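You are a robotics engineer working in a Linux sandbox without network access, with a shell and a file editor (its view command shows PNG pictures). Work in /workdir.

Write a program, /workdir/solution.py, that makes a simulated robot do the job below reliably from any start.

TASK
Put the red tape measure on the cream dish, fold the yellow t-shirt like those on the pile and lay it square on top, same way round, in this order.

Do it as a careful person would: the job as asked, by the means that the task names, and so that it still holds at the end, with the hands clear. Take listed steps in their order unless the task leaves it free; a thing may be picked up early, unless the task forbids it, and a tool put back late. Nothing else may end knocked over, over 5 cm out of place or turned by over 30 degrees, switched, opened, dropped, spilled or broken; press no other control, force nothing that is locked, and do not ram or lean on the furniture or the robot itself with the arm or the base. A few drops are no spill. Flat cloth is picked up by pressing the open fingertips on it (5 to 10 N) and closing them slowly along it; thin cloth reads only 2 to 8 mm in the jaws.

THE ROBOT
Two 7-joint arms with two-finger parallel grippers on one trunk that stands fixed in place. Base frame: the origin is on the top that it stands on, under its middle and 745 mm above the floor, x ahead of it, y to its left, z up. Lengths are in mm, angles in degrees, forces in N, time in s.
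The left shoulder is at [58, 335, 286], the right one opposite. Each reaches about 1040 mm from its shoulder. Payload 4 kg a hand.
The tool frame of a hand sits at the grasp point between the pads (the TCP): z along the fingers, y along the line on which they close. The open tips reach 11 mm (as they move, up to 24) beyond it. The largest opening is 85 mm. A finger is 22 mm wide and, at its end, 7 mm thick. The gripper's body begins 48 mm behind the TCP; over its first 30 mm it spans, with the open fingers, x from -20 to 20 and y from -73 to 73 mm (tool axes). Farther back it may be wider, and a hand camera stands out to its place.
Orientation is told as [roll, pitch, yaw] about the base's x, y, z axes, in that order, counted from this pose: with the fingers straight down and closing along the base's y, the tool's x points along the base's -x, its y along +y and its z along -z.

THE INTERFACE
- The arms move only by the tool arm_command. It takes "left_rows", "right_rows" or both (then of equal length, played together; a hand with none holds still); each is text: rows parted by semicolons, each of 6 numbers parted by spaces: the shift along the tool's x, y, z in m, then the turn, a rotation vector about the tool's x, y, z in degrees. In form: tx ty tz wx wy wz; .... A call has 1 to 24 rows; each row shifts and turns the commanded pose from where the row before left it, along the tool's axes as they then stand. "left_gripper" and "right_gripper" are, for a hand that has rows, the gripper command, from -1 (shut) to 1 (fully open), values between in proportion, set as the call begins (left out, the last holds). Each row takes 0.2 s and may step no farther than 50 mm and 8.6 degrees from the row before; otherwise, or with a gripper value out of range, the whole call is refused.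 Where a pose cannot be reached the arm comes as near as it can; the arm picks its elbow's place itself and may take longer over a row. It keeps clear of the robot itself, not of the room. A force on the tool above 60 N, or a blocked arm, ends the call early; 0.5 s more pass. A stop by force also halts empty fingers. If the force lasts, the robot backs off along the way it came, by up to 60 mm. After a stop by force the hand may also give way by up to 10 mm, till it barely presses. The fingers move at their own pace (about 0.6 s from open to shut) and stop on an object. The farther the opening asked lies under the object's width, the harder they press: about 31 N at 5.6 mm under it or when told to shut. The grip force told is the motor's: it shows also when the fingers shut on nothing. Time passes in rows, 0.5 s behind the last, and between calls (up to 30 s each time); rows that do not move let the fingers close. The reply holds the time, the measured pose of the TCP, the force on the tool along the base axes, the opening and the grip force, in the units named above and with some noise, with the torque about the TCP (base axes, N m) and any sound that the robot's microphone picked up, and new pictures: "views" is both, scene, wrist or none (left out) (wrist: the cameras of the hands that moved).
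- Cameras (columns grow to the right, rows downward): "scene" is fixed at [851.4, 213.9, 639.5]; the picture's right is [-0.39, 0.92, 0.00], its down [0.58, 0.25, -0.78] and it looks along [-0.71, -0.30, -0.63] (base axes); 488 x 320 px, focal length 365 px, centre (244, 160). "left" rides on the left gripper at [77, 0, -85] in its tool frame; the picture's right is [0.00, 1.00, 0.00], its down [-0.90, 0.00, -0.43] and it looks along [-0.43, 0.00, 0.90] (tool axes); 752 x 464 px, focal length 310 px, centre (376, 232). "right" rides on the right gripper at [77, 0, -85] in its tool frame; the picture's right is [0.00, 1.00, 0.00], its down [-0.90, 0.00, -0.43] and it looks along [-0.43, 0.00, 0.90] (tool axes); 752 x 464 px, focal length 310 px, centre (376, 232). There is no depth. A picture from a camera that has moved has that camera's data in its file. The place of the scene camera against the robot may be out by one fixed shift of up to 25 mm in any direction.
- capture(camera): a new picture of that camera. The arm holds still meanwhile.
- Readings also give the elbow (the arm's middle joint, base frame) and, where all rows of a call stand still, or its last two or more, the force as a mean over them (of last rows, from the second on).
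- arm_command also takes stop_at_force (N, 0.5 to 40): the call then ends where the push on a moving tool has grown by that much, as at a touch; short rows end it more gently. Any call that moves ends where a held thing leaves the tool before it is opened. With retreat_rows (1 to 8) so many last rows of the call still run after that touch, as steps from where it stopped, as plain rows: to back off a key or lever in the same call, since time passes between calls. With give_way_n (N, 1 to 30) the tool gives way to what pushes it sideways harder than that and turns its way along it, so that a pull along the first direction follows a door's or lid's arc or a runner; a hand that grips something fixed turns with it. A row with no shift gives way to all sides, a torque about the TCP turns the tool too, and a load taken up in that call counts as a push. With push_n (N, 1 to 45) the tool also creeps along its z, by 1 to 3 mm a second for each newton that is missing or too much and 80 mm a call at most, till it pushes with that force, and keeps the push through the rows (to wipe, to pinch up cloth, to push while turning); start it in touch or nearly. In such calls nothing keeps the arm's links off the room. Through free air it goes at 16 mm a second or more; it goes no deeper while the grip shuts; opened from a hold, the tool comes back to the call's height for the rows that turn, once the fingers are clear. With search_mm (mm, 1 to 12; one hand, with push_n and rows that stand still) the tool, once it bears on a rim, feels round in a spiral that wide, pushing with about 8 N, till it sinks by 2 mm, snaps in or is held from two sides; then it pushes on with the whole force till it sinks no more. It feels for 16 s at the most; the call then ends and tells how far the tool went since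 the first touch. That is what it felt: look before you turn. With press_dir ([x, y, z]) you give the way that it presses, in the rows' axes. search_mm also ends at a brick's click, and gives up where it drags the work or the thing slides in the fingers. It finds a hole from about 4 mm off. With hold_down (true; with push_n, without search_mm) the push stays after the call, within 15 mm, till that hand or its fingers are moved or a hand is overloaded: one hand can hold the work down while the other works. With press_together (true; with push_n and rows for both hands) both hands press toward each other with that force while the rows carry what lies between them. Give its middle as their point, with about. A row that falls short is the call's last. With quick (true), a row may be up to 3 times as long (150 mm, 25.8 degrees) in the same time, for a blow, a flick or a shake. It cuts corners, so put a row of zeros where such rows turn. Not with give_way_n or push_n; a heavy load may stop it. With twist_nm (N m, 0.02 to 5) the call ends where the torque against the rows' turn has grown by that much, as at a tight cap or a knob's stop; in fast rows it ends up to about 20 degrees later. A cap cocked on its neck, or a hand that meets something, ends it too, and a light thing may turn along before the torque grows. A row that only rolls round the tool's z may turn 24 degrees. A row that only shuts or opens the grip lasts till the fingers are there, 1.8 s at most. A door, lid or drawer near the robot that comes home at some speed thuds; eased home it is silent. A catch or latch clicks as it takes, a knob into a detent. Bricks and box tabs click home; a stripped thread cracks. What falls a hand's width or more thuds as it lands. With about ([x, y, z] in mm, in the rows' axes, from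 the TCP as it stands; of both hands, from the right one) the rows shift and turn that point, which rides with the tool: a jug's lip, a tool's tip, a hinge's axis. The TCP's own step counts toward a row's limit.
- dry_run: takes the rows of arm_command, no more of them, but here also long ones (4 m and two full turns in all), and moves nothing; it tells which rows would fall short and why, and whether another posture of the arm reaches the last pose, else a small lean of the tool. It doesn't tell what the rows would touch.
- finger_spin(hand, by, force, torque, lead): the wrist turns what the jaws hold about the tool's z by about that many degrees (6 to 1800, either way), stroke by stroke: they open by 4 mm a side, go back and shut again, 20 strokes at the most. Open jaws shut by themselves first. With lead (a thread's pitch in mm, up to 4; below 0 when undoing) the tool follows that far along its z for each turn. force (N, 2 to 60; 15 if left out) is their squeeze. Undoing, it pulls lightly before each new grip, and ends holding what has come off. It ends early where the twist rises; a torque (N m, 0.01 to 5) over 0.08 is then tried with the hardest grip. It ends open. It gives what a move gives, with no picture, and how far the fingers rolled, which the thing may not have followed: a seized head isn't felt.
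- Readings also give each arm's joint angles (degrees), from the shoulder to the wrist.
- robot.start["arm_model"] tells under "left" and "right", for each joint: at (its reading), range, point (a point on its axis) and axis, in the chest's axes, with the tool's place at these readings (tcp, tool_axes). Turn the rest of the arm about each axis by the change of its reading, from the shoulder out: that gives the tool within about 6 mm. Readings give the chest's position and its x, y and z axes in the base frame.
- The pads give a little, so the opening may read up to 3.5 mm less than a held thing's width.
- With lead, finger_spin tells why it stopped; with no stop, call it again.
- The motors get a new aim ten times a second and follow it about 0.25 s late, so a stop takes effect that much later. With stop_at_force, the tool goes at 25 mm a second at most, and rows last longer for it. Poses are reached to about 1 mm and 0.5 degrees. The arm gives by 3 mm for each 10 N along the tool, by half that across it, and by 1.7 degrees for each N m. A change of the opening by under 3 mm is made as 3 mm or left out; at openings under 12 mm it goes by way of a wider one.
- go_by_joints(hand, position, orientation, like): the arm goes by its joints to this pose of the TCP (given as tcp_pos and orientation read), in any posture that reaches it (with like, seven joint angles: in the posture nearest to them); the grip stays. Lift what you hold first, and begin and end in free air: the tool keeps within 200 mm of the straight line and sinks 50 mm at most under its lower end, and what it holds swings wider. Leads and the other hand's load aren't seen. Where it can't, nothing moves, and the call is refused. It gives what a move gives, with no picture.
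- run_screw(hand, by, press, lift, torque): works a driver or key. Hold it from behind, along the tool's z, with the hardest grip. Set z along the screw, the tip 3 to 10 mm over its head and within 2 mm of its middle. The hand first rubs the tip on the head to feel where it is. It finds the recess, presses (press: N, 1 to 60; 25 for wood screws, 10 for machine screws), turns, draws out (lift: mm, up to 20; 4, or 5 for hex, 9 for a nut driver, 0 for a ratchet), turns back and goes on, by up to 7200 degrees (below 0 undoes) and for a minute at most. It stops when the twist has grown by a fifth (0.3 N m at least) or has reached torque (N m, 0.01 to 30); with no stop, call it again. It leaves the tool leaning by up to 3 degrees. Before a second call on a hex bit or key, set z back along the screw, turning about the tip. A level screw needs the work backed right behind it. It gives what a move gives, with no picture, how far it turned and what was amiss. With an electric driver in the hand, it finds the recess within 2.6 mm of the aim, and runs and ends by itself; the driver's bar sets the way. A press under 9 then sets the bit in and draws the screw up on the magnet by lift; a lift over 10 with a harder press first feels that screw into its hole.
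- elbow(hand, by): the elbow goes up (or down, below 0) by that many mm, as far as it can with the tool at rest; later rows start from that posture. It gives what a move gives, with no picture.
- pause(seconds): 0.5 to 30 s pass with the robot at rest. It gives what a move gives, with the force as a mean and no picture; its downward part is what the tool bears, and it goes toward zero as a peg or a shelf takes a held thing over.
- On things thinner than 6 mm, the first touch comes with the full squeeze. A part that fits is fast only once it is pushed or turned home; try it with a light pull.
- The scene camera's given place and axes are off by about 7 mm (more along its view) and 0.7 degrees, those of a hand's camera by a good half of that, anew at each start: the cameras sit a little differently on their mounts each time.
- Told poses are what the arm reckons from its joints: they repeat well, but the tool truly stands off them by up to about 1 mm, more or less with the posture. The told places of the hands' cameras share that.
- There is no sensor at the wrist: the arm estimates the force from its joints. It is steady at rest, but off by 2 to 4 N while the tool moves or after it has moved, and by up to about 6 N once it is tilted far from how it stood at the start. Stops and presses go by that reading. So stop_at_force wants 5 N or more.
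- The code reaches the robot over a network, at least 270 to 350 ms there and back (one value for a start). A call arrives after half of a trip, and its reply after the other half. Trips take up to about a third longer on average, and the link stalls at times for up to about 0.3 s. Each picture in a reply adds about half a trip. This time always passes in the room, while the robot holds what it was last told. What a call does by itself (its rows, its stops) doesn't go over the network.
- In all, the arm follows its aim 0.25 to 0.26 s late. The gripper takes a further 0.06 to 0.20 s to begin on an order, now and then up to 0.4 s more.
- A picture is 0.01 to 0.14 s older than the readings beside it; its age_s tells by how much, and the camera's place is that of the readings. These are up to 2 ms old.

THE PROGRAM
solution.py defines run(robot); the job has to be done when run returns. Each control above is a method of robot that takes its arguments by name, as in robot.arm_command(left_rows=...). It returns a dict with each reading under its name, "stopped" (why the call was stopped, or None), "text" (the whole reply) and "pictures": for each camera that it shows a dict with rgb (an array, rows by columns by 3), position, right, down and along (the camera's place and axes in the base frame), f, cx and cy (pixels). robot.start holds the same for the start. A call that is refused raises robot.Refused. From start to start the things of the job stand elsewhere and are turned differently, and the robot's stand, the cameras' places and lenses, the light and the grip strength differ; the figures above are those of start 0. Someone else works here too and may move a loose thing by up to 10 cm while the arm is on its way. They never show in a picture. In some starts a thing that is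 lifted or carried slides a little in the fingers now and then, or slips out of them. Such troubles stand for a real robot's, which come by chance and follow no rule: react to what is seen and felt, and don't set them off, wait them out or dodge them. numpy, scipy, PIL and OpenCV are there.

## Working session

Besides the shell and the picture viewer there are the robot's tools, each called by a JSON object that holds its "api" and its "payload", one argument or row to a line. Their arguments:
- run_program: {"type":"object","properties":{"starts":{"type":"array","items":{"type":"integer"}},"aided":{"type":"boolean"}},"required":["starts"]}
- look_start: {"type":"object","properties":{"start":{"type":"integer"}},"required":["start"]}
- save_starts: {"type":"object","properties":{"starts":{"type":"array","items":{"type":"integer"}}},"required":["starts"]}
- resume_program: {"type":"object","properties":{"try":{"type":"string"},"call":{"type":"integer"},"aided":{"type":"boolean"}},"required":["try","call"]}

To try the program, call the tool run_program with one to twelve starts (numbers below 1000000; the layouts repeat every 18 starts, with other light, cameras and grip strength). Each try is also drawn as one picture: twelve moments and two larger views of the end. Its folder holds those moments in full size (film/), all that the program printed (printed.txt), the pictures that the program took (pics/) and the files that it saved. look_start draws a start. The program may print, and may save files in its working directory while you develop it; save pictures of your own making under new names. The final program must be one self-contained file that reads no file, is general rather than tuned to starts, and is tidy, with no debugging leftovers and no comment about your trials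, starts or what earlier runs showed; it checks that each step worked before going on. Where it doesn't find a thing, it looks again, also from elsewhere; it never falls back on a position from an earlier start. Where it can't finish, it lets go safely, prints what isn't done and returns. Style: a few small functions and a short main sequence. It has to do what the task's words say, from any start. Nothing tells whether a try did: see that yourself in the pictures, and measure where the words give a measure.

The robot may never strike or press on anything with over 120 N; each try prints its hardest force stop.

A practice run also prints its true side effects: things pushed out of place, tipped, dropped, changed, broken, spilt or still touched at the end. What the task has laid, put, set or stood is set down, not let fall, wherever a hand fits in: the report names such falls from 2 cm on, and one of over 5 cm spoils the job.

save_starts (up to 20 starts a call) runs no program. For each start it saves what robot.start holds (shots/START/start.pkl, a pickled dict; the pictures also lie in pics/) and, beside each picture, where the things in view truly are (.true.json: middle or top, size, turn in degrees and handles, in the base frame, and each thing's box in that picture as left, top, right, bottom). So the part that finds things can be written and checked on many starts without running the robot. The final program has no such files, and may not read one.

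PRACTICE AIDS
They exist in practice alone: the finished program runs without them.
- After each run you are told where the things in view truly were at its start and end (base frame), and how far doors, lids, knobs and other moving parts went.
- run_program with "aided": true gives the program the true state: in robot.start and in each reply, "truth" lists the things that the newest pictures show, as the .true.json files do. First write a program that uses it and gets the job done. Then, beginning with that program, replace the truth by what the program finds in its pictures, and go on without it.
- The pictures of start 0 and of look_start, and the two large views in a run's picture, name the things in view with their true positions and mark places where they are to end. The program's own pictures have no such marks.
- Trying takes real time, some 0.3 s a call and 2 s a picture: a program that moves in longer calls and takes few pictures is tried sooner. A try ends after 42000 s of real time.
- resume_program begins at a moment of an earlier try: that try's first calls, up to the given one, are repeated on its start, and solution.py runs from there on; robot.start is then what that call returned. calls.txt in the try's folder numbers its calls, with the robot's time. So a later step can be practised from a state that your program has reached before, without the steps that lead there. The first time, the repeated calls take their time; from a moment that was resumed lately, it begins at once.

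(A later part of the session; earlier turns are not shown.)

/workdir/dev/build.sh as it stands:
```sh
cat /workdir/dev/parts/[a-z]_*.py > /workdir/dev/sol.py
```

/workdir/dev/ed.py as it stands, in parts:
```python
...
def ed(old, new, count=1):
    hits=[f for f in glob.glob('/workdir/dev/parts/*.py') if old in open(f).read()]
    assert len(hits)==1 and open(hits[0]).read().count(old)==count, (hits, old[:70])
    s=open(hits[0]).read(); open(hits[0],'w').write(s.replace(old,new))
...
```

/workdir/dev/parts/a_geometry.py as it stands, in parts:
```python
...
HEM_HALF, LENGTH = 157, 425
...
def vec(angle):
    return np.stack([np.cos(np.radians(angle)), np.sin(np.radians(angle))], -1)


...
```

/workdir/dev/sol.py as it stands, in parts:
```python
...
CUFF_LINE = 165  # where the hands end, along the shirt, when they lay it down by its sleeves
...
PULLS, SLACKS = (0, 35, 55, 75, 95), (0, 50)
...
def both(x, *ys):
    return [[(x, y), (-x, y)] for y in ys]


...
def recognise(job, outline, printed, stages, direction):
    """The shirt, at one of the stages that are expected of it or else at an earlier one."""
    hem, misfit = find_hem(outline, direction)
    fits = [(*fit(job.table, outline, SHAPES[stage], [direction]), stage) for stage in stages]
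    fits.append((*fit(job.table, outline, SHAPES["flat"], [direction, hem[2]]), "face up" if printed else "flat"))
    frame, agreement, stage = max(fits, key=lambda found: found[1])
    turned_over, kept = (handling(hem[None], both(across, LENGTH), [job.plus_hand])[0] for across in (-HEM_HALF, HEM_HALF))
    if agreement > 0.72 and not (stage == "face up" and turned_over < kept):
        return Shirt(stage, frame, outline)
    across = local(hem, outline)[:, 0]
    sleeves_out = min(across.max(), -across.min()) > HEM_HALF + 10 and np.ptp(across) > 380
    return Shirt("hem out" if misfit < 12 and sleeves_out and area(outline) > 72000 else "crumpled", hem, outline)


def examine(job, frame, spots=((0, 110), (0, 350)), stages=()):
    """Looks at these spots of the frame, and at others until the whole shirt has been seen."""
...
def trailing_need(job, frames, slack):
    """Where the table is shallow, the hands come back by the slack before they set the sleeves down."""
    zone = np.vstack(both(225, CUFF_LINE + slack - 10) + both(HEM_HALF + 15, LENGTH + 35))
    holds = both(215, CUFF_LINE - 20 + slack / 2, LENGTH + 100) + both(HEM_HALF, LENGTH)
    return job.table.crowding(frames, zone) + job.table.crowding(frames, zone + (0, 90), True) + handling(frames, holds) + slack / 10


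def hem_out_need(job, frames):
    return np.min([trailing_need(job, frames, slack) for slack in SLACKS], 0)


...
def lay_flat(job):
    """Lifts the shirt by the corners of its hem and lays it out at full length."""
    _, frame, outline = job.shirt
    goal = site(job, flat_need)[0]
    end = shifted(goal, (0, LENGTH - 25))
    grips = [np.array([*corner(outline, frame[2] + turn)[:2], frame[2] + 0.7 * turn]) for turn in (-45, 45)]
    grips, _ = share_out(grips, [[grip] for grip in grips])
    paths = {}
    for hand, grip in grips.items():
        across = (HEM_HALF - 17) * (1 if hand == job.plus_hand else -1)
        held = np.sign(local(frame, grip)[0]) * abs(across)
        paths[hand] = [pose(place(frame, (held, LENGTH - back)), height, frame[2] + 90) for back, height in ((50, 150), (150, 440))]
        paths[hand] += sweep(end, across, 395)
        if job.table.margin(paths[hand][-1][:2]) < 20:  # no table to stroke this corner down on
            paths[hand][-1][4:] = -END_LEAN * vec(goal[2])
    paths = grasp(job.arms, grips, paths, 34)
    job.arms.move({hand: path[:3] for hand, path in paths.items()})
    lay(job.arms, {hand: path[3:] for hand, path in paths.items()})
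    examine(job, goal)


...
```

```bash
cd /workdir/dev; cat parts/d_arms.py parts/f_things.py
```

```text
# ---------------------------------------------------------------- the arms

# The robot's shape as balls (x, y, z, radius): a hand in its own axes from the fingertips, and what is fixed.
HAND_BALLS = np.array([(0, 0, -15, 15), (0, 38, -85, 28), (0, -38, -85, 28), (70, 0, -120, 34),
                       (0, 0, -140, 48), (0, 0, -200, 52), (0, 0, -265, 54), (0, 0, -334, 60)], float)
FIXED_BALLS = np.array([(0, 0, z, 48 if z < 100 else 43) for z in range(20, 900, 40)] +
                       [(60, y, z, 58 if z < 200 else 80) for y in (332, -332) for z in range(40, 300, 62)], float)
ARM_RADII = np.r_[HAND_BALLS[:, 3], np.full(10, 60)]
WRIST, ELBOW = 7, 12
STILL = "0 0 0 0 0 0"
HARMLESS_STOPS = [("stop_at_force", "as much as"), ("push_n", "left the tool")]


def pose(spot, height, yaw, lean=(0, 0)):
    """Where the fingertips are, the yaw, and the way (in degrees) that the fingers point off the vertical."""
    return np.array([spot[0], spot[1], height, yaw, *lean], float)


def parked(hand, other=(0, 0), most=45):
    """Out of the way, and farther round the more the other hand comes over to this side."""
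    swing = SIDE[hand] * np.clip(SIDE[hand] * other[1] / 6 - 10, 15, most)
    return pose(SHOULDERS[hand, :2] + 360 * vec(swing), 340, 180 + swing)


def easy_yaw(hand, spot, yaw, period=360):
    """The yaw, give or take whole periods, that is nearest to the middle of the wrist's range."""
    middle = heading(spot[:2] - SHOULDERS[hand, :2]) + 180
    return middle + wrap(yaw - middle, period)


def tool_axes(poses):
    lean = Rotation.from_rotvec(poses[:, 4:] @ [[0, -1, 0], [1, 0, 0]], degrees=True)
    return (lean * Rotation.from_euler("z", poses[:, 3:4], degrees=True)).as_matrix() @ FINGERS_DOWN


def overlap(balls, radii, others, other_radii):
    gaps = norm(balls[..., None, :] - others[..., None, :, :], axis=-1) - radii[:, None] - other_radii
    return lack(-gaps.min((-1, -2)))


def arm_shape(hand, poses):
    """The arm's balls, elbow up, and by how much each pose overtaxes its joints or meets what is fixed."""
    axes = tool_axes(poses)
    balls = poses[:, None, :3] + HAND_BALLS[:, :3] @ axes.transpose(0, 2, 1)
    wrist = balls[:, -1] - SHOULDERS[hand]
    span, out = norm(wrist, axis=1), unit(wrist)
    along = np.minimum((UPPER_ARM ** 2 - FOREARM ** 2 + span ** 2) / (2 * span), UPPER_ARM)[:, None]
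    elbow = along * out + np.sqrt(UPPER_ARM ** 2 - along ** 2) * unit([0, 0, 1] - out * out[:, 2:])
    forearm = np.einsum("ni,nij->nj", unit(wrist - elbow), axes)
    bend = np.degrees(np.arccos(forearm[:, 2]))
    twist = poses[:, 3] - heading(wrist) - 180
    twist = twist + wrap(heading(forearm) - twist)
    shares = np.arange(1, 6)[:, None] / 5
    links = np.hstack([wrist[:, None] + shares * (elbow - wrist)[:, None], (1 - shares) * elbow[:, None]])
    balls = np.hstack([balls, SHOULDERS[hand] + links])
    joints = lack(span - 712) + lack(262 - span) + lack(160 - norm(wrist[:, :2], axis=1)) + lack(-wrist[:, 0])
    joints += 16 * lack(bend - 110) + 4 * lack(18 - bend) + lack(np.abs(twist) - 140) / 4
    low = lack(HAND_BALLS[1:, 3] + 10 - balls[:, 1:len(HAND_BALLS), 2]).max(1)
    return balls, joints + low + overlap(balls[:, :ELBOW], ARM_RADII[:ELBOW], FIXED_BALLS[:, :3], FIXED_BALLS[:, 3])


def strain(pairs):
    (left, left_strain), (right, right_strain) = arm_shape(LEFT, pairs[:, LEFT]), arm_shape(RIGHT, pairs[:, RIGHT])
    return left_strain + right_strain + overlap(left, ARM_RADII + 6, right, ARM_RADII + 6)


def settle(pair, hands, first_leans):
    """The two poses with the given hands leant as little as lets the arms take them, and the cost of that."""
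    def leant(leans):
        return np.dstack([np.broadcast_to(pair[:, :4], (len(leans), 2, 4)), leans.reshape(-1, 2, 2)])

    def cost(leans):
        change = leans.reshape(-1, 2, 2) - pair[:, 4:]
        one_finger_up = (change * vec(pair[:, 3] + 90)).sum(-1) ** 2 * 20 * np.exp(-pair[:, 2] / 25)
        return ((change ** 2).sum(-1) + one_finger_up).sum(-1) / 100 + 50 * strain(leant(leans))

    if strain(pair[None])[0] < 0.01:
        return pair, 0.0
    free = np.repeat([hand in hands for hand in (LEFT, RIGHT)], 2)
    leans, least = minimise(cost, np.where(free, first_leans.ravel(), pair[:, 4:].ravel()), 8 * free, 4)
    return leant(leans[None])[0], least


def between(start, end, share, hands):
    """Part of the way from one pair of poses to another; if both hands move, the line between them turns evenly."""
    pair = start + share * (end - start)
    if len(hands) == 2:
        lines = np.array([start[LEFT, :2] - start[RIGHT, :2], end[LEFT, :2] - end[RIGHT, :2]])
        weights = np.array([1 - share, share])
        half = weights @ norm(lines, axis=1) / 2 * vec(90 + weights @ wrap(heading(lines) - 90))
        pair[:, :2] = pair[:, :2].mean(0) + [half, -half]
    return pair


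def detour(start, end, hands):
    """Paths from one pair of poses to another that bow out in front of the trunk and the shoulders."""
    pairs = np.array([between(start, end, share, hands) for share in (0, 0.12, 0.35, 0.65, 0.88, 1)])
    limits = [stop[:, 0] + 4 * np.abs(pairs[..., 1] - stop[:, 1]) for stop in (start, end)]
    pairs[..., 0] = np.maximum(pairs[..., 0], np.min(limits, 0).clip(max=250))
    return {hand: pairs[:, hand] for hand in hands}


def keyframes(paths, others):
    """Each hand's poses, paired with the other hand's."""
    count = len(next(iter(paths.values())))
    return np.stack([paths[hand] if hand in paths else [others[hand]] * count for hand in (LEFT, RIGHT)], 1)


def route(start, paths, step):
    """Pairs of poses along the paths, no farther apart than a row may step."""
    coarse = [start]
    for key in keyframes(paths, start):
        last = coarse[-1]
        key = settle(key, paths, last[:, 4:])[0]
        count = int(max(norm((key - last)[:, :3], axis=1).max() / step, np.abs(key - last)[:, 3].max() / 16)) + 1
        for share in np.arange(1, count) / count:
            pair = between(last, key, share, paths)
            coarse.append(settle(pair, paths, pair[:, 4:])[0])
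        coarse.append(key)
    if strain(np.array(coarse))[2:].max(initial=0) > 6:
        raise Setback("the arms have no way there")
    fine = [start]
    for last, pair in zip(coarse, coarse[1:]):
        change = pair - last
        turn = Rotation.from_matrix(tool_axes(last).transpose(0, 2, 1) @ tool_axes(pair)).magnitude()
        count = int(max(norm(change[:, :3], axis=1).max() / 46, np.degrees(turn).max() / 8.3)) + 1
        fine += [last + change * share for share in np.arange(1, count + 1) / count]
    return np.array(fine)


def rows(poses):
    axes = tool_axes(poses)
    shifts = np.einsum("ni,nij->nj", np.diff(poses[:, :3] - TCP_TO_TIPS * axes[:, :, 2], axis=0), axes[:-1])
    turns = Rotation.from_matrix(axes[:-1].transpose(0, 2, 1) @ axes[1:]).as_rotvec(degrees=True)
    return [" ".join(f"{value:.6f}" for value in row) for row in np.hstack([shifts / 1000, turns])]


class Arms:
    """Both arms. A path is a list of poses, and paths are given as {hand: path}."""

    def __init__(self, robot, table):
        self.robot, self.table, self.reading = robot, table, robot.start
        self.holding = set()
        self.poses = np.array([pose(self.read(hand, "tcp_pos"), 0, 0) for hand in (LEFT, RIGHT)])
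        for hand in (LEFT, RIGHT):
            azimuth = heading(self.poses[hand, :2] - SHOULDERS[hand, :2])
            self.poses[hand, 3] = azimuth + 180 - SIDE[hand] * self.read(hand, "joint angles")[6]
        self.take(robot.start)

    def read(self, hand, name):
        return np.array(self.reading[f"{HANDS[hand]}_{name}"], float)

    def take(self, reading):
        self.reading = reading
        for hand in (LEFT, RIGHT):
            turn = Rotation.from_euler("xyz", self.read(hand, "orientation"), degrees=True)
            fingers = turn.apply([0, 0, -1])
            lean = unit(fingers[:2]) * np.degrees(np.arctan2(norm(fingers[:2]), -fingers[2]))
            yaw = heading((Rotation.from_rotvec([-lean[1], lean[0], 0], degrees=True) * turn).apply([1, 0, 0]))
            tips = self.read(hand, "tcp_pos") + TCP_TO_TIPS * fingers
            self.poses[hand] = pose(tips, tips[2] - self.table.z, self.poses[hand, 3] + wrap(yaw - self.poses[hand, 3]), lean)

    def send(self, hand_rows, opening=None, **options):
        for first in range(0, len(next(iter(hand_rows.values()))), 24):
            call = {f"{HANDS[hand]}_rows": ";".join(own[first:first + 24]) for hand, own in hand_rows.items()}
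            if opening is not None and first == 0:
                call.update({f"{HANDS[hand]}_gripper": 2 * opening / WIDE_OPEN - 1 for hand in hand_rows})
            self.take(self.robot.arm_command(**call, **options))
            if any(self.read(hand, "gripper_width") < 0.7 for hand in self.holding):
                raise Setback("a hand has lost its hold")
            if self.reading["stopped"]:
                if any(option in options and words in self.reading["stopped"] for option, words in HARMLESS_STOPS):
                    return
                raise Setback(self.reading["stopped"])
            if "out of reach" in self.reading["text"]:
                raise Setback("an arm fell short")

    def move(self, paths, opening=None, step=45, rest=0, **options):
        pairs = route(self.poses, paths, step)
        self.send({hand: rows(pairs[:, hand]) + [STILL] * rest for hand in paths}, opening, **options)

    def stay(self, hands, count, opening=None, **options):
        self.send({hand: [STILL] * count for hand in hands}, opening, **options)

    def raised(self, hand, height):
        return pose(self.poses[hand], height, self.poses[hand, 3])

    def unwind(self, hand):
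        """Brings the elbow back up, and the shoulder's joints back where they have wound up against each other."""
        angles = self.read(hand, "joint angles")
        balls = arm_shape(hand, self.poses[[hand]])[0][0]
        if abs(angles[2]) > 50 or norm(self.read(hand, "elbow") - balls[ELBOW]) > 50:
            azimuth = heading(balls[WRIST] - SHOULDERS[hand])
            tilt = np.degrees((balls[ELBOW] - SHOULDERS[hand])[:2] @ vec(azimuth) / UPPER_ARM)
            like = np.array([-SIDE[hand] * azimuth, tilt, 0, angles[3], 0, angles[5], angles[6]])
            here = {"position": self.read(hand, "tcp_pos").tolist(), "orientation": self.read(hand, "orientation").tolist()}
            with suppress(self.robot.Refused):
                self.take(self.robot.go_by_joints(hand=HANDS[hand], like=like.tolist(), **here))

    def easiest(self, options):
        """Of several sets of paths, the one that needs the least leaning and travel."""
        def cost(paths):
            first = next(iter(paths.values()))[0]
            keys = keyframes(paths, [self.poses[hand] if hand in self.holding else parked(hand, first) for hand in (LEFT, RIGHT)])
            keys = keys[np.unique(np.linspace(0, len(keys) - 1, 5).round().astype(int))]
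            travel = sum(norm((keys[0, hand] - self.poses[hand])[:4] * [1, 1, 1, 3]) for hand in paths)
            twist = np.abs(keys[..., 3] - heading(keys[..., :2] - SHOULDERS[:, :2]) - 180)[:, list(paths)].max(0)
            leaning = sum(settle(key, paths, key[:, 4:])[1] * (1 if key[:, 2].min() > 0 else 3) for key in keys)
            nearness = lack(230 - norm(keys[:, LEFT, :2] - keys[:, RIGHT, :2], axis=1).min()) / 20
            return leaning + nearness + travel / 2000 + sum(twist / 300 + lack(twist - 100))
        return min(options, key=cost)

    def approach(self, poses, opening=WIDE_OPEN):
        """Brings empty hands to poses in free air, and an idle hand out of their way."""
        empty = [hand for hand in (LEFT, RIGHT) if hand not in self.holding]
        start, end = self.poses.copy(), self.poses.copy()
        for hand in empty:
            start[hand] = self.raised(hand, max(start[hand, 2], 130))
            end[hand] = poses[hand] if hand in poses else parked(hand, *poses.values())
        paths = detour(start, end, empty)
        swing = np.abs(heading(end[:, :2] - SHOULDERS[:, :2]) - heading(start[:, :2] - SHOULDERS[:, :2])).max()
        for leg in np.split(np.arange(6), [3, 4][:int(swing // 40)]):
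            self.move({hand: path[leg] for hand, path in paths.items()}, opening)
            for hand in empty:
                self.unwind(hand)

    def view(self, hand):
        return View(self.robot.capture(camera=HANDS[hand])["pictures"][HANDS[hand]], hand, self.table)

    def look(self, spot, height=330):
        """A view of the spot from straight above, or from as near to that as the robot's own body allows."""
        spot = np.array(spot[:2], float)
        while clearance(spot, FEET) < 95 or spot[0] < 90:
            spot[0] += 10
        options = [{hand: [pose(spot, height, easy_yaw(hand, spot, yaw))]}
                   for hand in (LEFT, RIGHT) if hand not in self.holding for yaw in range(0, 360, 45)]
        (hand, path), = self.easiest(options).items()
        self.approach({hand: path[0]})
        return self.view(hand)


# ---------------------------------------------------------------- finding things

class Job:
    """What is known of the room."""

    def __init__(self, robot):
        self.table = Table()
        self.arms = Arms(robot, self.table)
        self.views, self.stages = [], []
        self.dish = self.home = self.parking = self.pile = self.shirt = None
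        self.plus_hand = LEFT  # the hand on the +x side of the shirt as it lies face down


def locate(job, finder, name, hints=()):
    """The finder's result from straight above: at the hints, where the survey saw it, then anywhere on the table."""
    sightings = [(view.slant(found), found) for view in job.views for found in finder(view)]
    sightings = [found for _, found in sorted(sightings, key=lambda sighting: sighting[0])]
    for spot in (*hints, *sightings[:3], *job.table.lookouts()):
        for _ in range(3):
            aim, view = spot, job.arms.look(spot)
            spot = min(finder(view), key=view.slant, default=None)
            if spot is None:
                break
            if norm(spot[:2] - aim[:2]) < 20:
                return spot
    raise Setback(f"the {name} was not found")


def locate_dish(job, *hints):
    job.dish = locate(job, View.dishes, "dish", hints)
    job.table.things["dish"] = [(*job.dish, DISH_RADIUS)]


def locate_pile(job, *hints):
    job.pile = shifted(locate(job, View.piles, "pile", hints), (0, -FOLDED_LENGTH / 2))
    job.table.things["pile"] = [(*place(job.pile, spot), 58) for spot in product((-42, 42), (55, 112, 170))]
    sides = place(job.pile, [(-HALF_WIDTH, 100), (HALF_WIDTH, 100)])
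    job.plus_hand = min((LEFT, RIGHT), key=lambda hand: (norm(sides[::SIDE[hand]] - SHOULDERS[:, :2], axis=1) ** 4).sum())


def locate_shirt(job):
    """Begins with the yellowest thing that the survey saw off the pile."""
    blobs = [(np.median(view.yellowness[inside]), centroid(outline)) for view in job.views for outline, inside in view.cloths(25)
             if area(outline) > 10000 and clearance(centroid(outline), job.table.things["pile"]) > 60]
    spot = max(blobs, key=lambda blob: blob[0], default=(0, job.table.spots(100).mean(0)))[1]
    examine(job, np.array([*spot, 0]), [(0, 0)])


def feel_table(job):
    arms, spots = job.arms, job.table.spots(30)
    spot = spots[np.argmax(np.minimum(job.table.room(spots), 110) - remoteness(LEFT, spots) - norm(spots - (380, 200), axis=1) / 20)]
    yaw = easy_yaw(LEFT, spot, 180)
    arms.approach({LEFT: pose(spot, 130, yaw)}, 40)
    arms.move({LEFT: [pose(spot, height, yaw) for height in (60, 35)]})
    arms.move({LEFT: [pose(spot, -20, yaw)]}, step=3, stop_at_force=6)
    arms.stay([LEFT], 6, push_n=6)
    if abs(arms.poses[LEFT, 2]) < 15:
        job.table.z += arms.poses[LEFT, 2]
    arms.take(arms.reading)


def calibrate(job, hand, tape):
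    """Finds how the hand's camera sits on its mount: turned by half a turn, it must see a thing in the same place."""
    finder, thing = min((View.dishes, job.dish), (View.tapes, tape), key=lambda option: remoteness(hand, option[1]))
    axes, found = [], []
    for turn in (90, -90):
        job.arms.approach({hand: pose(thing, 240, heading(thing - SHOULDERS[hand, :2]) + 180 + turn)})
        view = job.arms.view(hand)
        axes.append(view.axes[:, :2].T)
        found += [spot for spot in finder(view) if norm(spot - thing) < 30]
    if len(found) == 2:
        job.table.camera_shifts[hand] += np.linalg.pinv(axes[0] - axes[1]) @ (found[1] - found[0])


def survey(job):
    for spot, yaw in (((380, 300), 180), ((340, 270), 265), ((420, 250), 95), ((330, 150), 150)):
        job.arms.approach({hand: pose((spot[0], spot[1] * SIDE[hand]), 410, 180 + (yaw - 180) * SIDE[hand]) for hand in (LEFT, RIGHT)})
        for hand in (LEFT, RIGHT):
            job.views.append(job.arms.view(hand))
    job.table.find_edges(job.views)
    locate_pile(job)
    locate_dish(job)
    tape = locate(job, View.tapes, "tape measure")
    locate_shirt(job)
    middle, radius = cv2.minEnclosingCircle(job.shirt.outline.astype(np.float32))
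    job.table.things.update(shirt=[(*middle, radius - 10)], tape=[(*tape, TAPE_RADIUS)])
    job.table.find_clutter(job.views)
    feel_table(job)
    for hand in (LEFT, RIGHT):
        calibrate(job, hand, tape)
    del job.table.things["tape"]
    return True


# ---------------------------------------------------------------- the tape measure and the dish

PUSH_FROM = 72


def hover_over(job, hand, finder, thing, offset, yaw):
    """Holds the hand over a thing, at that offset, and returns where its own camera sees the thing."""
    job.arms.approach({hand: pose(thing + offset, HOVER, yaw)})
    seen = min(finder(job.arms.view(hand)), key=lambda found: norm(found - thing), default=None)
    if seen is None or norm(seen - thing) > 20:
        raise Setback("a thing is not where it was")
    return seen


def move_tape(job, tape):
    arms = job.arms
    options = [{hand: [pose(spot, 5, easy_yaw(hand, (tape + job.dish) / 2, yaw)) for spot in (tape, job.dish)]}
               for hand in (LEFT, RIGHT) for yaw in range(0, 360, 30)]
    (hand, (pick, drop)), = arms.easiest(options).items()
    pick[:2] = hover_over(job, hand, View.tapes, tape, 0, pick[3])
    cloth = job.table.things["pile"] + job.table.things.get("shirt", [])
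    lift = 45 if clearance(np.linspace(tape, job.dish, 20), cloth).min() > TAPE_RADIUS else 90
    arms.move({hand: [pose(pick, height, pick[3]) for height in (70, 42, 30)]}, 80)
    arms.move({hand: [pose(pick, 4, pick[3])]}, stop_at_force=8)
    if arms.poses[hand, 2] > 12:
        raise Setback("the fingers came down on something")
    arms.stay([hand], 2, 40)
    if not 45 < arms.read(hand, "gripper_width") < 64:
        raise Setback("the tape measure was missed")
    arms.holding.add(hand)
    arms.move({hand: [pose(pick, lift, pick[3]), pose(drop, lift, drop[3]), pose(drop, 38, drop[3])]}, step=30)
    arms.move({hand: [pose(drop, 3, drop[3])]}, step=3, stop_at_force=5)
    if arms.poses[hand, 2] > DISH_HEIGHT - 1:
        arms.move({hand: [pose(drop, lift, drop[3]), pose(pick, lift, pick[3]), pose(pick, 38, pick[3])]}, step=30)
        arms.move({hand: [pose(pick, 3, pick[3])]}, step=3, stop_at_force=5)
    arms.holding.clear()
    arms.stay([hand], 1, 66)


def put_tape_on_dish(job):
    locate_dish(job, job.dish)
    seen = list(job.arms.look(job.dish).tapes())
    tape = locate(job, View.tapes, "tape measure", seen)
    if norm(tape - job.dish) < DISH_RADIUS - TAPE_RADIUS - 8:
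        job.table.things.pop("shirt", None)
        return True
    move_tape(job, tape)


def slide_dish(job, goal):
    """Pushes the dish over the table, with its rim between the open fingers."""
    arms = job.arms
    locate_dish(job, job.dish)
    if norm(goal - job.dish) < 18:
        return True
    way = unit(goal - job.dish)
    options = [choice for hand in (LEFT, RIGHT)
               for choice in half_turns({hand: [pose(spot - 65 * way, 9, heading(way)) for spot in (job.dish, goal)]})]
    (hand, path), = arms.easiest(options).items()
    yaw = path[0, 3]
    behind = hover_over(job, hand, View.dishes, job.dish, -20 * way, yaw) - PUSH_FROM * way
    arms.move({hand: [pose(behind, height, yaw) for height in (100, 55, 36)]}, 60)
    arms.move({hand: [pose(behind, 9, yaw)]}, stop_at_force=8)
    if arms.poses[hand, 2] > DISH_HEIGHT - 6:
        raise Setback("the fingers came down on something")
    job.dish = goal
    arms.move({hand: [pose(goal - back * way, 9, yaw) for back in (DISH_RADIUS + 2, PUSH_FROM)]}, step=16)
```

```bash
cd /workdir/dev; cat t13.py; cat fk.sh; cat mkv.sh; cat mk.sh; cat ed.py; cat res.sh
```

```text
import sys; sys.path.insert(0,'/workdir/dev')
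from sol import *
from geo import *
class J: plus_hand=0
job=J(); tv,home,last,pile,seq=L('/tmp/fk7_0.pkl'); job.table=t=Table(); vars(t).update(tv); print(t.distances,heading(t.normals))
for f in ([-74,-246,-3],[-85,0,0],[-85,-30,0],[-75,-30,0]):
  for slack in (50,):
    F=np.array([f],float); zone = np.vstack(both(225, CUFF_LINE + slack - 10) + both(HEM_HALF + 15, LENGTH + 35))
    print(f,np.round([t.crowding(F,zone),t.crowding(F,zone+(0,90),True),*[handling(F,[h]) for h in both(215, CUFF_LINE - 20 + slack / 2, LENGTH + 100) + both(HEM_HALF, LENGTH)]],1).ravel())
# fk.sh layouts... (M=1 for mirrored roles)
cd /workdir/dev; bash build.sh; echo "$@" | tr ' ' '\n' | OMP_NUM_THREADS=1 xargs -P2 -n1 python3 fake.py 2>&1 | sed -E 's/\([0-9]+s,/(/g; s/clutter[0-9]+ //; s/lay_by_sleeves/LS/g; s/draw_out/D/; s/lay_flat/LF/; s/fold_side/FS/g; s/make_room/MR/g; s/fold_in_half/FH/; s/lay_on_pile/LP/; s/ dish//g; s/, /,/g; s/t=[0-9]+ //' | sort -n
bash /workdir/dev/mk.sh "${1:-limit=700, real=3500, stop=lambda n,job: n==\"unfold\" and len(job.stages)>2}" 'V=hook.variant(); globals().update(V); open("log.txt","a").write("!! %s\n"%list(V.values()))'
# mk.sh 'args for hook.wrap' -> solution.py with dev wrapper
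bash /workdir/dev/build.sh; cp /workdir/dev/sol.py /workdir/solution.py
printf '\n\nimport sys; sys.path.insert(0, "/workdir/dev"); import hook\n%s\nrun = hook.wrap(globals(), %s)\n' "$2" "$1" >> /workdir/solution.py
import glob
def ed(old, new, count=1):
    hits=[f for f in glob.glob('/workdir/dev/parts/*.py') if old in open(f).read()]
    assert len(hits)==1 and open(hits[0]).read().count(old)==count, (hits, old[:70])
    s=open(hits[0]).read(); open(hits[0],'w').write(s.replace(old,new))
def redef(name, new):
    """replace a whole def/class (at whatever indent) by new text"""
    import re
    hits=[]
    for f in glob.glob('/workdir/dev/parts/*.py'):
        s=open(f).read()
        for m in re.finditer(r'^( *)(def|class) %s\b.*\n(?:\n*\1 +.*\n)*'%name,s,re.M): hits.append((f,s,m))
    assert len(hits)==1,(name,len(hits))
    f,s,m=hits[0]; new=new.lstrip('\n'); rest=s[m.end():]
    open(f,'w').write(s[:m.start()]+new+(rest if new else rest.lstrip('\n')))
for d in /workdir/runs/$1_start*; do echo "${d##*start} $(grep -E '^(!!|Set|CRASH|STOPPED|Not done|-> (shift|result|square))' $d/log.txt | sed -E 's/ pic#[0-9]+//; s/-> //; s/, /,/g; s/result box \S+/|/' | cut -c1-120 | tr '\n' ' ')"; done
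```

```bash
cd /workdir/dev; cat > /tmp/e.py <<'EOF'
from ed import *
ed('''    return np.min([trailing_need(job, frames, slack) for slack in SLACKS], 0)
''','''    toward_robot = np.maximum(-vec(frames[:, 2])[:, 0], 0)
    return np.min([trailing_need(job, frames, slack) for slack in SLACKS], 0) + 3 * toward_robot
''')
ed('''    if agreement > 0.72 and not (stage == "face up" and turned_over < kept):''','''    if agreement > (0.9 if stage == "flat" and stage not in stages else 0.72) and not (stage == "face up" and turned_over < kept):''')
ed('''    examine(job, goal)
''','''    examine(job, goal, stages=["flat"])
''')
ed('both(215, CUFF_LINE - 20 + slack / 2, LENGTH + 100)','both(215, CUFF_LINE + (slack or -20), LENGTH + 100)')
EOF
cp /tmp/e.py e.py; python3 e.py; bash fk.sh 7 2 5 14; python3 plan.py 7 2 5 14
```

```text
2 cpu=19 park[441,385]>[441,385] tail[411,-175,109]:0 D(L9) hem_out[63,-151,36]:1 LS(L11) flat[396,-174,112]:5 LF(L25) FS(L5) MR(L8) FS(L14) FH(L22) LP(L35)
5 cpu=21 park[327,53]>[555,135] tail[498,-115,142]:0 D(L10) hem_out[35,143,322]:6 LS(L15) flat[372,-166,120]:9 LF(L21) FS(L7) MR(L11) FS(L15) FH(L30) LP(L40)
7 cpu=18 park[42,174]>[42,174] tail[304,-426,114]:0 D(L12) hem_out[-86,-234,0]:14 LS(L26) flat[323,-259,102]:27 LF(L35) FS(L22) MR(L17) FS(L15) MR(L14) FH(L22) LP(L51)
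14 cpu=20 park[335,481]>[335,481] tail[261,-159,74]:0 D(L19) hem_out[120,358,309]:3 LS(L19) flat[408,-94,120]:7 LF(L21) FS(L10) FS(L14) MR(L10) FH(L31) LP(L39)
```

View /workdir/dev/v.png

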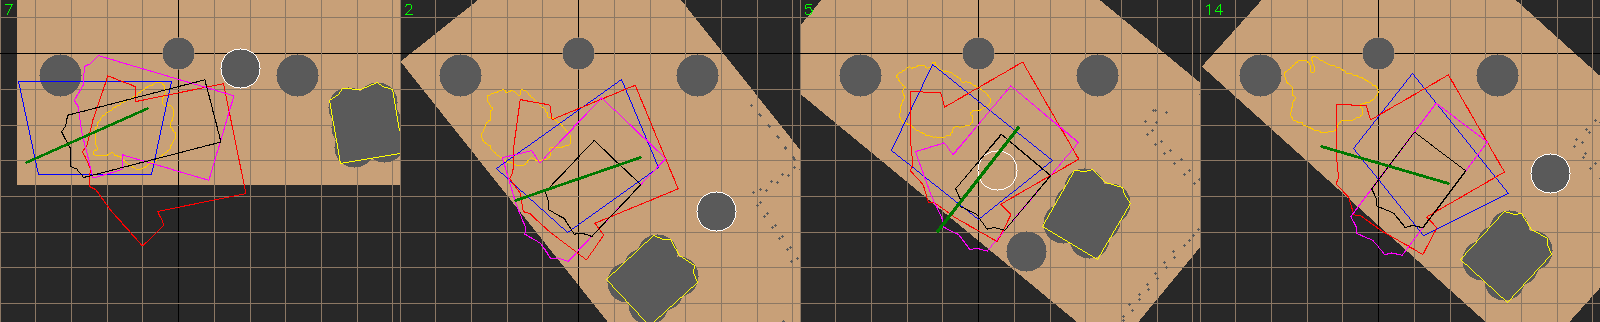

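```bash
cd /workdir/dev; sed -i 's/CUFF_LINE - 20 + slack \/ 2/CUFF_LINE + slack/; s/for f in (.*/for f in ([-86,-234,0],[-85,0,0],[-85,-30,0],[-75,-30,0],[-85,-100,0],[-60,0,0],[-30,0,0]):/' t13.py; python3 t13.py; sed -n 1,60p parts/a_geometry.py
```

```text
[ 367.  891. 1200.  455.] [  0.  90. 180. -90.]
[-86, -234, 0] [5.6 0.  3.4 0.  0. ]
[-85, 0, 0] [4.3 0.  6.7 0.  0. ]
[-85, -30, 0] [ 5.1  0.  21.4  0.   0. ]
[-75, -30, 0] [ 9.4  0.  13.8  0.   0. ]
[-85, -100, 0] [  5.7   0.  145.1   0.    0. ]
[-60, 0, 0] [20.3  0.   4.9  0.   0. ]
[-30, 0, 0] [56.5  0.   4.5  0.   0. ]
"""Put the tape measure on the dish, then fold the t-shirt and lay it on the pile.

Lengths are in mm and angles in degrees. A garment's frame is (x, y, heading): its origin lies
midway between the collar's tips, its own y runs from there to the hem, along the heading.
"""
from collections import namedtuple
from contextlib import suppress
from itertools import product

import cv2
import numpy as np
from numpy.linalg import norm
from scipy.fft import dctn, idctn
from scipy.spatial import ConvexHull, cKDTree
from scipy.spatial.transform import Rotation

HANDS = ("left", "right")
LEFT, RIGHT = 0, 1
SIDE = (1, -1)
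SHOULDERS = np.array([(60.0, 332.0, 290.0), (60.0, -332.0, 290.0)])
UPPER_ARM, FOREARM, TCP_TO_TIPS, WIDE_OPEN = 420.8, 314.4, 24.0, 85
FINGERS_DOWN = np.diag([-1.0, 1.0, -1.0])
FEET = [(0, 0, 45), (60, 332, 60), (60, -332, 60)]  # the trunk and the arms' bases: x, y, radius

HALF_WIDTH, FOLDED_LENGTH, PILE_HEIGHT = 90, 216, 55
DISH_RADIUS, DISH_HEIGHT, TAPE_RADIUS, TAPE_HEIGHT = 56, 23, 26, 20
HEM_HALF, LENGTH = 157, 425
CUFF = (243, 112)
NECK = [(0, 12), (50, 0), (62, 15)]
OPEN_SIDE = NECK + [(128, 45), CUFF, (197, 183), (HEM_HALF, 173), (HEM_HALF, LENGTH)]
FOLDED_SIDE = NECK + [(HALF_WIDTH, 28), (HALF_WIDTH, LENGTH)]
PACKET_SIDE = NECK + [(HALF_WIDTH, 28), (HALF_WIDTH, FOLDED_LENGTH)]


class Setback(Exception):
    """A step did not work; the program looks again and goes on from what it finds."""


# ---------------------------------------------------------------- plane geometry

def vec(angle):
    return np.stack([np.cos(np.radians(angle)), np.sin(np.radians(angle))], -1)


def heading(v):
    return np.degrees(np.arctan2(v[..., 1], v[..., 0]))


def unit(v):
    return v / (norm(v, axis=-1, keepdims=True) + 1e-9)


def wrap(angle, period=360):
    return (angle + period / 2) % period - period / 2


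def place(frame, points):
    """Points of a frame, in base coordinates."""
    points, turn = np.asarray(points, float), frame[..., 2]
    return frame[..., :2] + points[..., :1] * vec(turn - 90) + points[..., 1:] * vec(turn)
```

```bash
cd /workdir/dev; cat > e.py <<'EOF'
from ed import *
ed('both(225, CUFF_LINE + slack - 10)','both(225, CUFF_LINE + slack / 2 - 10)')
EOF
python3 e.py; bash fk.sh 7 10 9 17; python3 plan.py 7 10 9 17
```

```text
7 cpu=18 park[42,174]>[42,174] tail[304,-426,114]:0 D(L12) hem_out[-114,55,349]:18 LS(L27) flat[323,-259,102]:27 LF(L35) FS(L22) MR(L17) FS(L15) MR(L14) FH(L22) LP(L51)
9 cpu=20 park[256,257]>[256,257] tail[518,-111,148]:0 D(L7) hem_out[147,271,322]:2 LS(L9) flat[335,-239,104]:13 LF(L29) FS(L21) MR(L20) FS(L12) MR(L8) FH(L29) LP(L39)
10 cpu=19 park[39,202]>[39,202] tail[335,-183,91]:0 D(L14) hem_out[-14,-322,0]:1 LS(L10) flat[355,-235,106]:10 LF(L30) FS(L21) MR(L16) FS(L14) MR(L8) FH(L18) LP(L40)
17 cpu=23 park[502,-162]>[502,-162] tail[419,171,248]:0 D(L12) hem_out[106,258,-16]:0 LS(L12) flat[252,298,310]:5 LF(L13) FS(L6) MR(L9) FS(L10) FH(L11) LP(L48)
```

View /workdir/dev/v.png

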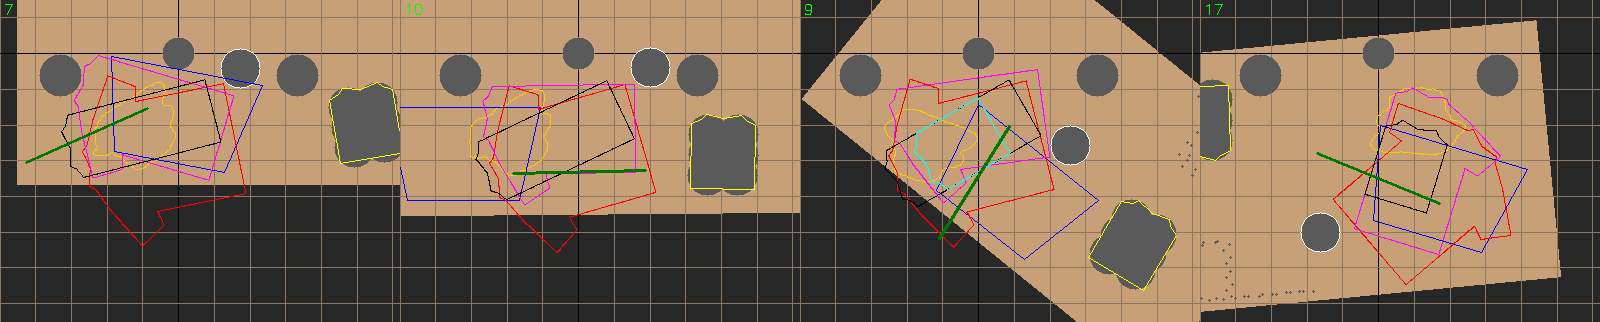

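```bash
cd /workdir/dev; cat hook.py; python3 -c "
open('queue.txt','w').write('{\"SIDEVIEW\":True}\n'*12)"; bash mkv.sh; tail -4 ../solution.py; rm -rf parts_039; cp -r parts parts_039
```

```text
# dev wrapper: logs calls and steps to log.txt, pickles job state (s<call>.pkl) at step boundaries
import sys, time, pickle, traceback, functools, os
import numpy as np
I=lambda a:np.round(np.asarray(a,float)).astype(int).tolist()
class Stop(BaseException): pass
class Spy:
    def __init__(s,r,G,n=0): s.r=r; s.start=r.start; s.Refused=r.Refused; s.n=n; s.t0=time.time(); s.G=G; s.truth={}; s.note(r.start); s.time=0; s.npic=0
    def note(s,r):
        new={}
        for t in r.get('truth') or []:
            if t['name'] not in new or t['centre'][2]>new[t['name']]['centre'][2]: new[t['name']]=t
        s.truth.update(new)
    def __getattr__(s,name):
        def call(**kw):
            try: r=getattr(s.r,name)(**kw)
            except s.Refused as e: print('REFUSED',name,e); s.n+=1; raise
            s.n+=1; s.note(r); s.time=r.get('time_s',s.time)
            if name=='capture':
                s.npic+=1; print(f"  {s.n} pic#{s.npic} {kw['camera']}"); return r
            hs=[h for h in ('left','right') if h+'_rows' in kw or kw.get('hand')==h]
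            print(f"  {s.n} t={r['time_s']:.0f}",'' if name=='arm_command' else name,*(f"{h[0]}:{I(r[h+'_tcp_pos'])}{I(r[h+'_orientation'])} F{I(r[h+'_wrist_force'])}{' z%.1f'%r[h+'_tcp_pos'][2] if 'push_n' in kw else ''} w{r[h+'_gripper_width']} q{I(np.array(r[h+'_joint angles'])[[0,1,2,6]])}".replace(', ',',') for h in hs),*(k for k in kw if k in('push_n','stop_at_force')),('STOP '+r['stopped'][:170]) if r['stopped'] else '',*('NOTE '+t[:260] for t in r['text'].split('\n') if 'reach' in t or 'sound' in t or 'heard' in t))
            return r
        return call
def state(job):
    d={k:v for k,v in vars(job).items() if k not in('arms','views','table','shirt')}
    return dict(job=d,table=dict(vars(job.table)),shirt=tuple(job.shirt) if job.shirt else None,truth=getattr(job.arms.robot,'truth',{}))
def restore(G,job,st):
    vars(job).update(st['job']); vars(job.table).update(st['table']); job.shirt=G['Shirt'](*st['shirt']) if st['shirt'] else None
def instrument(G,save=True):
    def trace(name,after=None):
        f=G[name]
        @functools.wraps(f)
        def g(*a,**k):
            job=a[0]; r=job.arms.robot
            if not after:
                print(f'== {name} call {r.n} t={r.time:.0f} real={time.time()-r.t0:.0f}')
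                if save: pickle.dump(state(job),open(f's{r.n:03d}_{name}.pkl','wb'))
                if G.get('_stop') and G['_stop'](name,job): raise Stop()
            out=f(*a,**k)
            if after: after(job,out,a)
            return out
        G[name]=g
    def exam(job,out,a):
        r=job.arms.robot; t=r.truth.get('yellow t-shirt',{}); sh=job.shirt
        ag=G['fit'](job.table,sh.outline,G['SHAPES'][sh.stage],[sh.frame[2]])[1] if sh.stage in G['SHAPES'] else 0
        print('-> shirt',sh.stage,I(sh.frame),'agree %.2f hem %.1f area %.0f'%(ag,G['find_hem'](sh.outline,sh.frame[2])[1],G['area'](sh.outline)/1000),'open',t.get('lies_open'),'pic#%d'%r.npic,str(I(G['local'](sh.frame,np.array(t['own_corners'])))).replace(' ','') if 'own_corners' in t and sh.stage!='crumpled' else '')
        if save: pickle.dump(dict(state(job),npic=r.npic),open(f'e{r.n:03d}.pkl','wb'))
    for n in G['_steps']:
        if n in G: trace(n)
    trace('examine',exam)
    trace('site',lambda job,out,a:print('-> site',a[1].__name__,I(out[0]),'%.1f'%out[1]))
    trace('feel_table',lambda job,out,a:print('-> table z %.1f'%job.table.z,I(G['heading'](job.table.normals)),I(job.table.distances),job.arms.robot.truth.get('cream dish',{}).get('foot_top_z')))
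    def loc(job,out,a):
        t=job.arms.robot.truth.get({'d':'cream dish','p':'folded yellow t-shirt','t':'red tape measure'}[a[2][0]])
        print('-> found',a[2],I(out),'err',t and I(out[:2]-t['centre'][:2]))
    trace('locate',loc)
    trace('calibrate',lambda job,out,a:print('-> calib',np.round(job.table.camera_shifts[a[1]],1)))
    trace('lay_on_pile',lambda job,out,a:'yellow t-shirt' in job.arms.robot.truth and (job.arms.look(G['place'](job.pile,(0,108)),380),result(G,job)))
    trace('finish_pile',lambda job,out,a:(result(G,job),print('-> square',out,'pic#%d'%job.arms.robot.npic),G.get('SIDEVIEW') and side(G,job)))
    trace('shoulders_shift',lambda job,out,a:print('-> shift',I(G['local'](a[1],a[1][:2]+out)),'pic#%d'%job.arms.robot.npic))
    trace('locate_pile',lambda job,out,a:setattr(job,'top0',job.arms.robot.truth.get('folded yellow t-shirt')))
    trace('dish_parking',lambda job,out,a:print('-> parking',I(job.dish),I(out)))
STEPS='survey move_tape slide_dish unfold lay_by_sleeves lay_flat make_room fold_side fold_in_half lay_on_pile finish_pile'.split()
def wrap(G,stop=None,resume=None,limit=900,real=3300):
    main=G['run']; G['_steps']=STEPS; G['_stop']=lambda n,job:((job.arms.robot.time>limit or time.time()-job.arms.robot.t0>real) and not job.arms.holding) or (stop and stop(n,job))
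    def run(robot):
        out=sys.stdout; sys.stdout=open('log.txt','a',buffering=1); instrument(G)
        try:
            if resume:
                path,f=resume; job=G['Job'](Spy(robot,G,int(os.path.basename(path)[1:4]))); restore(G,job,pickle.load(open(path,'rb'))); job.arms.take(robot.start); f(job)
            else: main(Spy(robot,G))
        except Stop: print('STOPPED BY HOOK')
        except Exception: print('CRASH',traceback.format_exc())
        print('END'); sys.stdout=out
    return run
def variant():
    """pops the next line of dev/queue.txt"""
    import fcntl
    with open('/workdir/dev/queue.txt','r+') as f:
        fcntl.flock(f,fcntl.LOCK_EX); ls=f.read().split('\n'); f.seek(0); f.truncate(); f.write('\n'.join(ls[1:]))
    return eval(ls[0])
def snap(job,cam='scene'):
    r=job.arms.robot; r.capture(camera=cam); t=r.truth['yellow t-shirt']
    print('-> snap pic#%d z hem/sleeve/neck'%r.npic,[round(c[2]) for c in [*t['own_corners'],t['neck']]])
def result(G,job):
    if 'yellow t-shirt' not in job.arms.robot.truth: return
    job.arms.robot.capture(camera='scene'); t=job.arms.robot.truth['yellow t-shirt']; c=G['local'](job.pile,np.array(t['corners']))
    print('-> result box',str(I(c)).replace(' ',''),'neck',I(G['local'](job.pile,np.array(t['neck']))),'own',str(I(G['local'](job.pile,np.array(t['own_corners'])))).replace(' ',''),'top',round(t['top_z']-job.table.z),'under',I(G['local'](job.pile,np.array(job.arms.robot.truth['folded yellow t-shirt']['centre']))-G['local'](job.pile,np.array(job.top0['centre']))),'pic#%d'%job.arms.robot.npic)
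def side(G,job):
    opts=[]
    for x in (1,-1):
        for h in (0,1):
            for t in (0,180):
                sp=G['place'](job.pile,(x*175,108+(20 if t==0 else -20))); opts.append({h:[G['pose'](sp,85,G['easy_yaw'](h,sp,job.pile[2]+t),45*x*G['vec'](job.pile[2]+90))]})
    (h,(p,)),=job.arms.easiest(opts).items()
    try:
        job.arms.approach({h:G['pose'](p,200,p[3])}); job.arms.move({h:[p+[0,0,80,0,0,0],p]}); job.arms.view(h); print('-> side pic#%d'%job.arms.robot.npic); job.arms.move({h:[G['pose'](p,200,p[3])]})
    except G['Setback'] as e: print('side view failed',e)

import sys; sys.path.insert(0, "/workdir/dev"); import hook
V=hook.variant(); globals().update(V); open("log.txt","a").write("!! %s\n"%list(V.values()))
run = hook.wrap(globals(), limit=700, real=3500, stop=lambda n,job: n=="unfold" and len(job.stages)>2)
```

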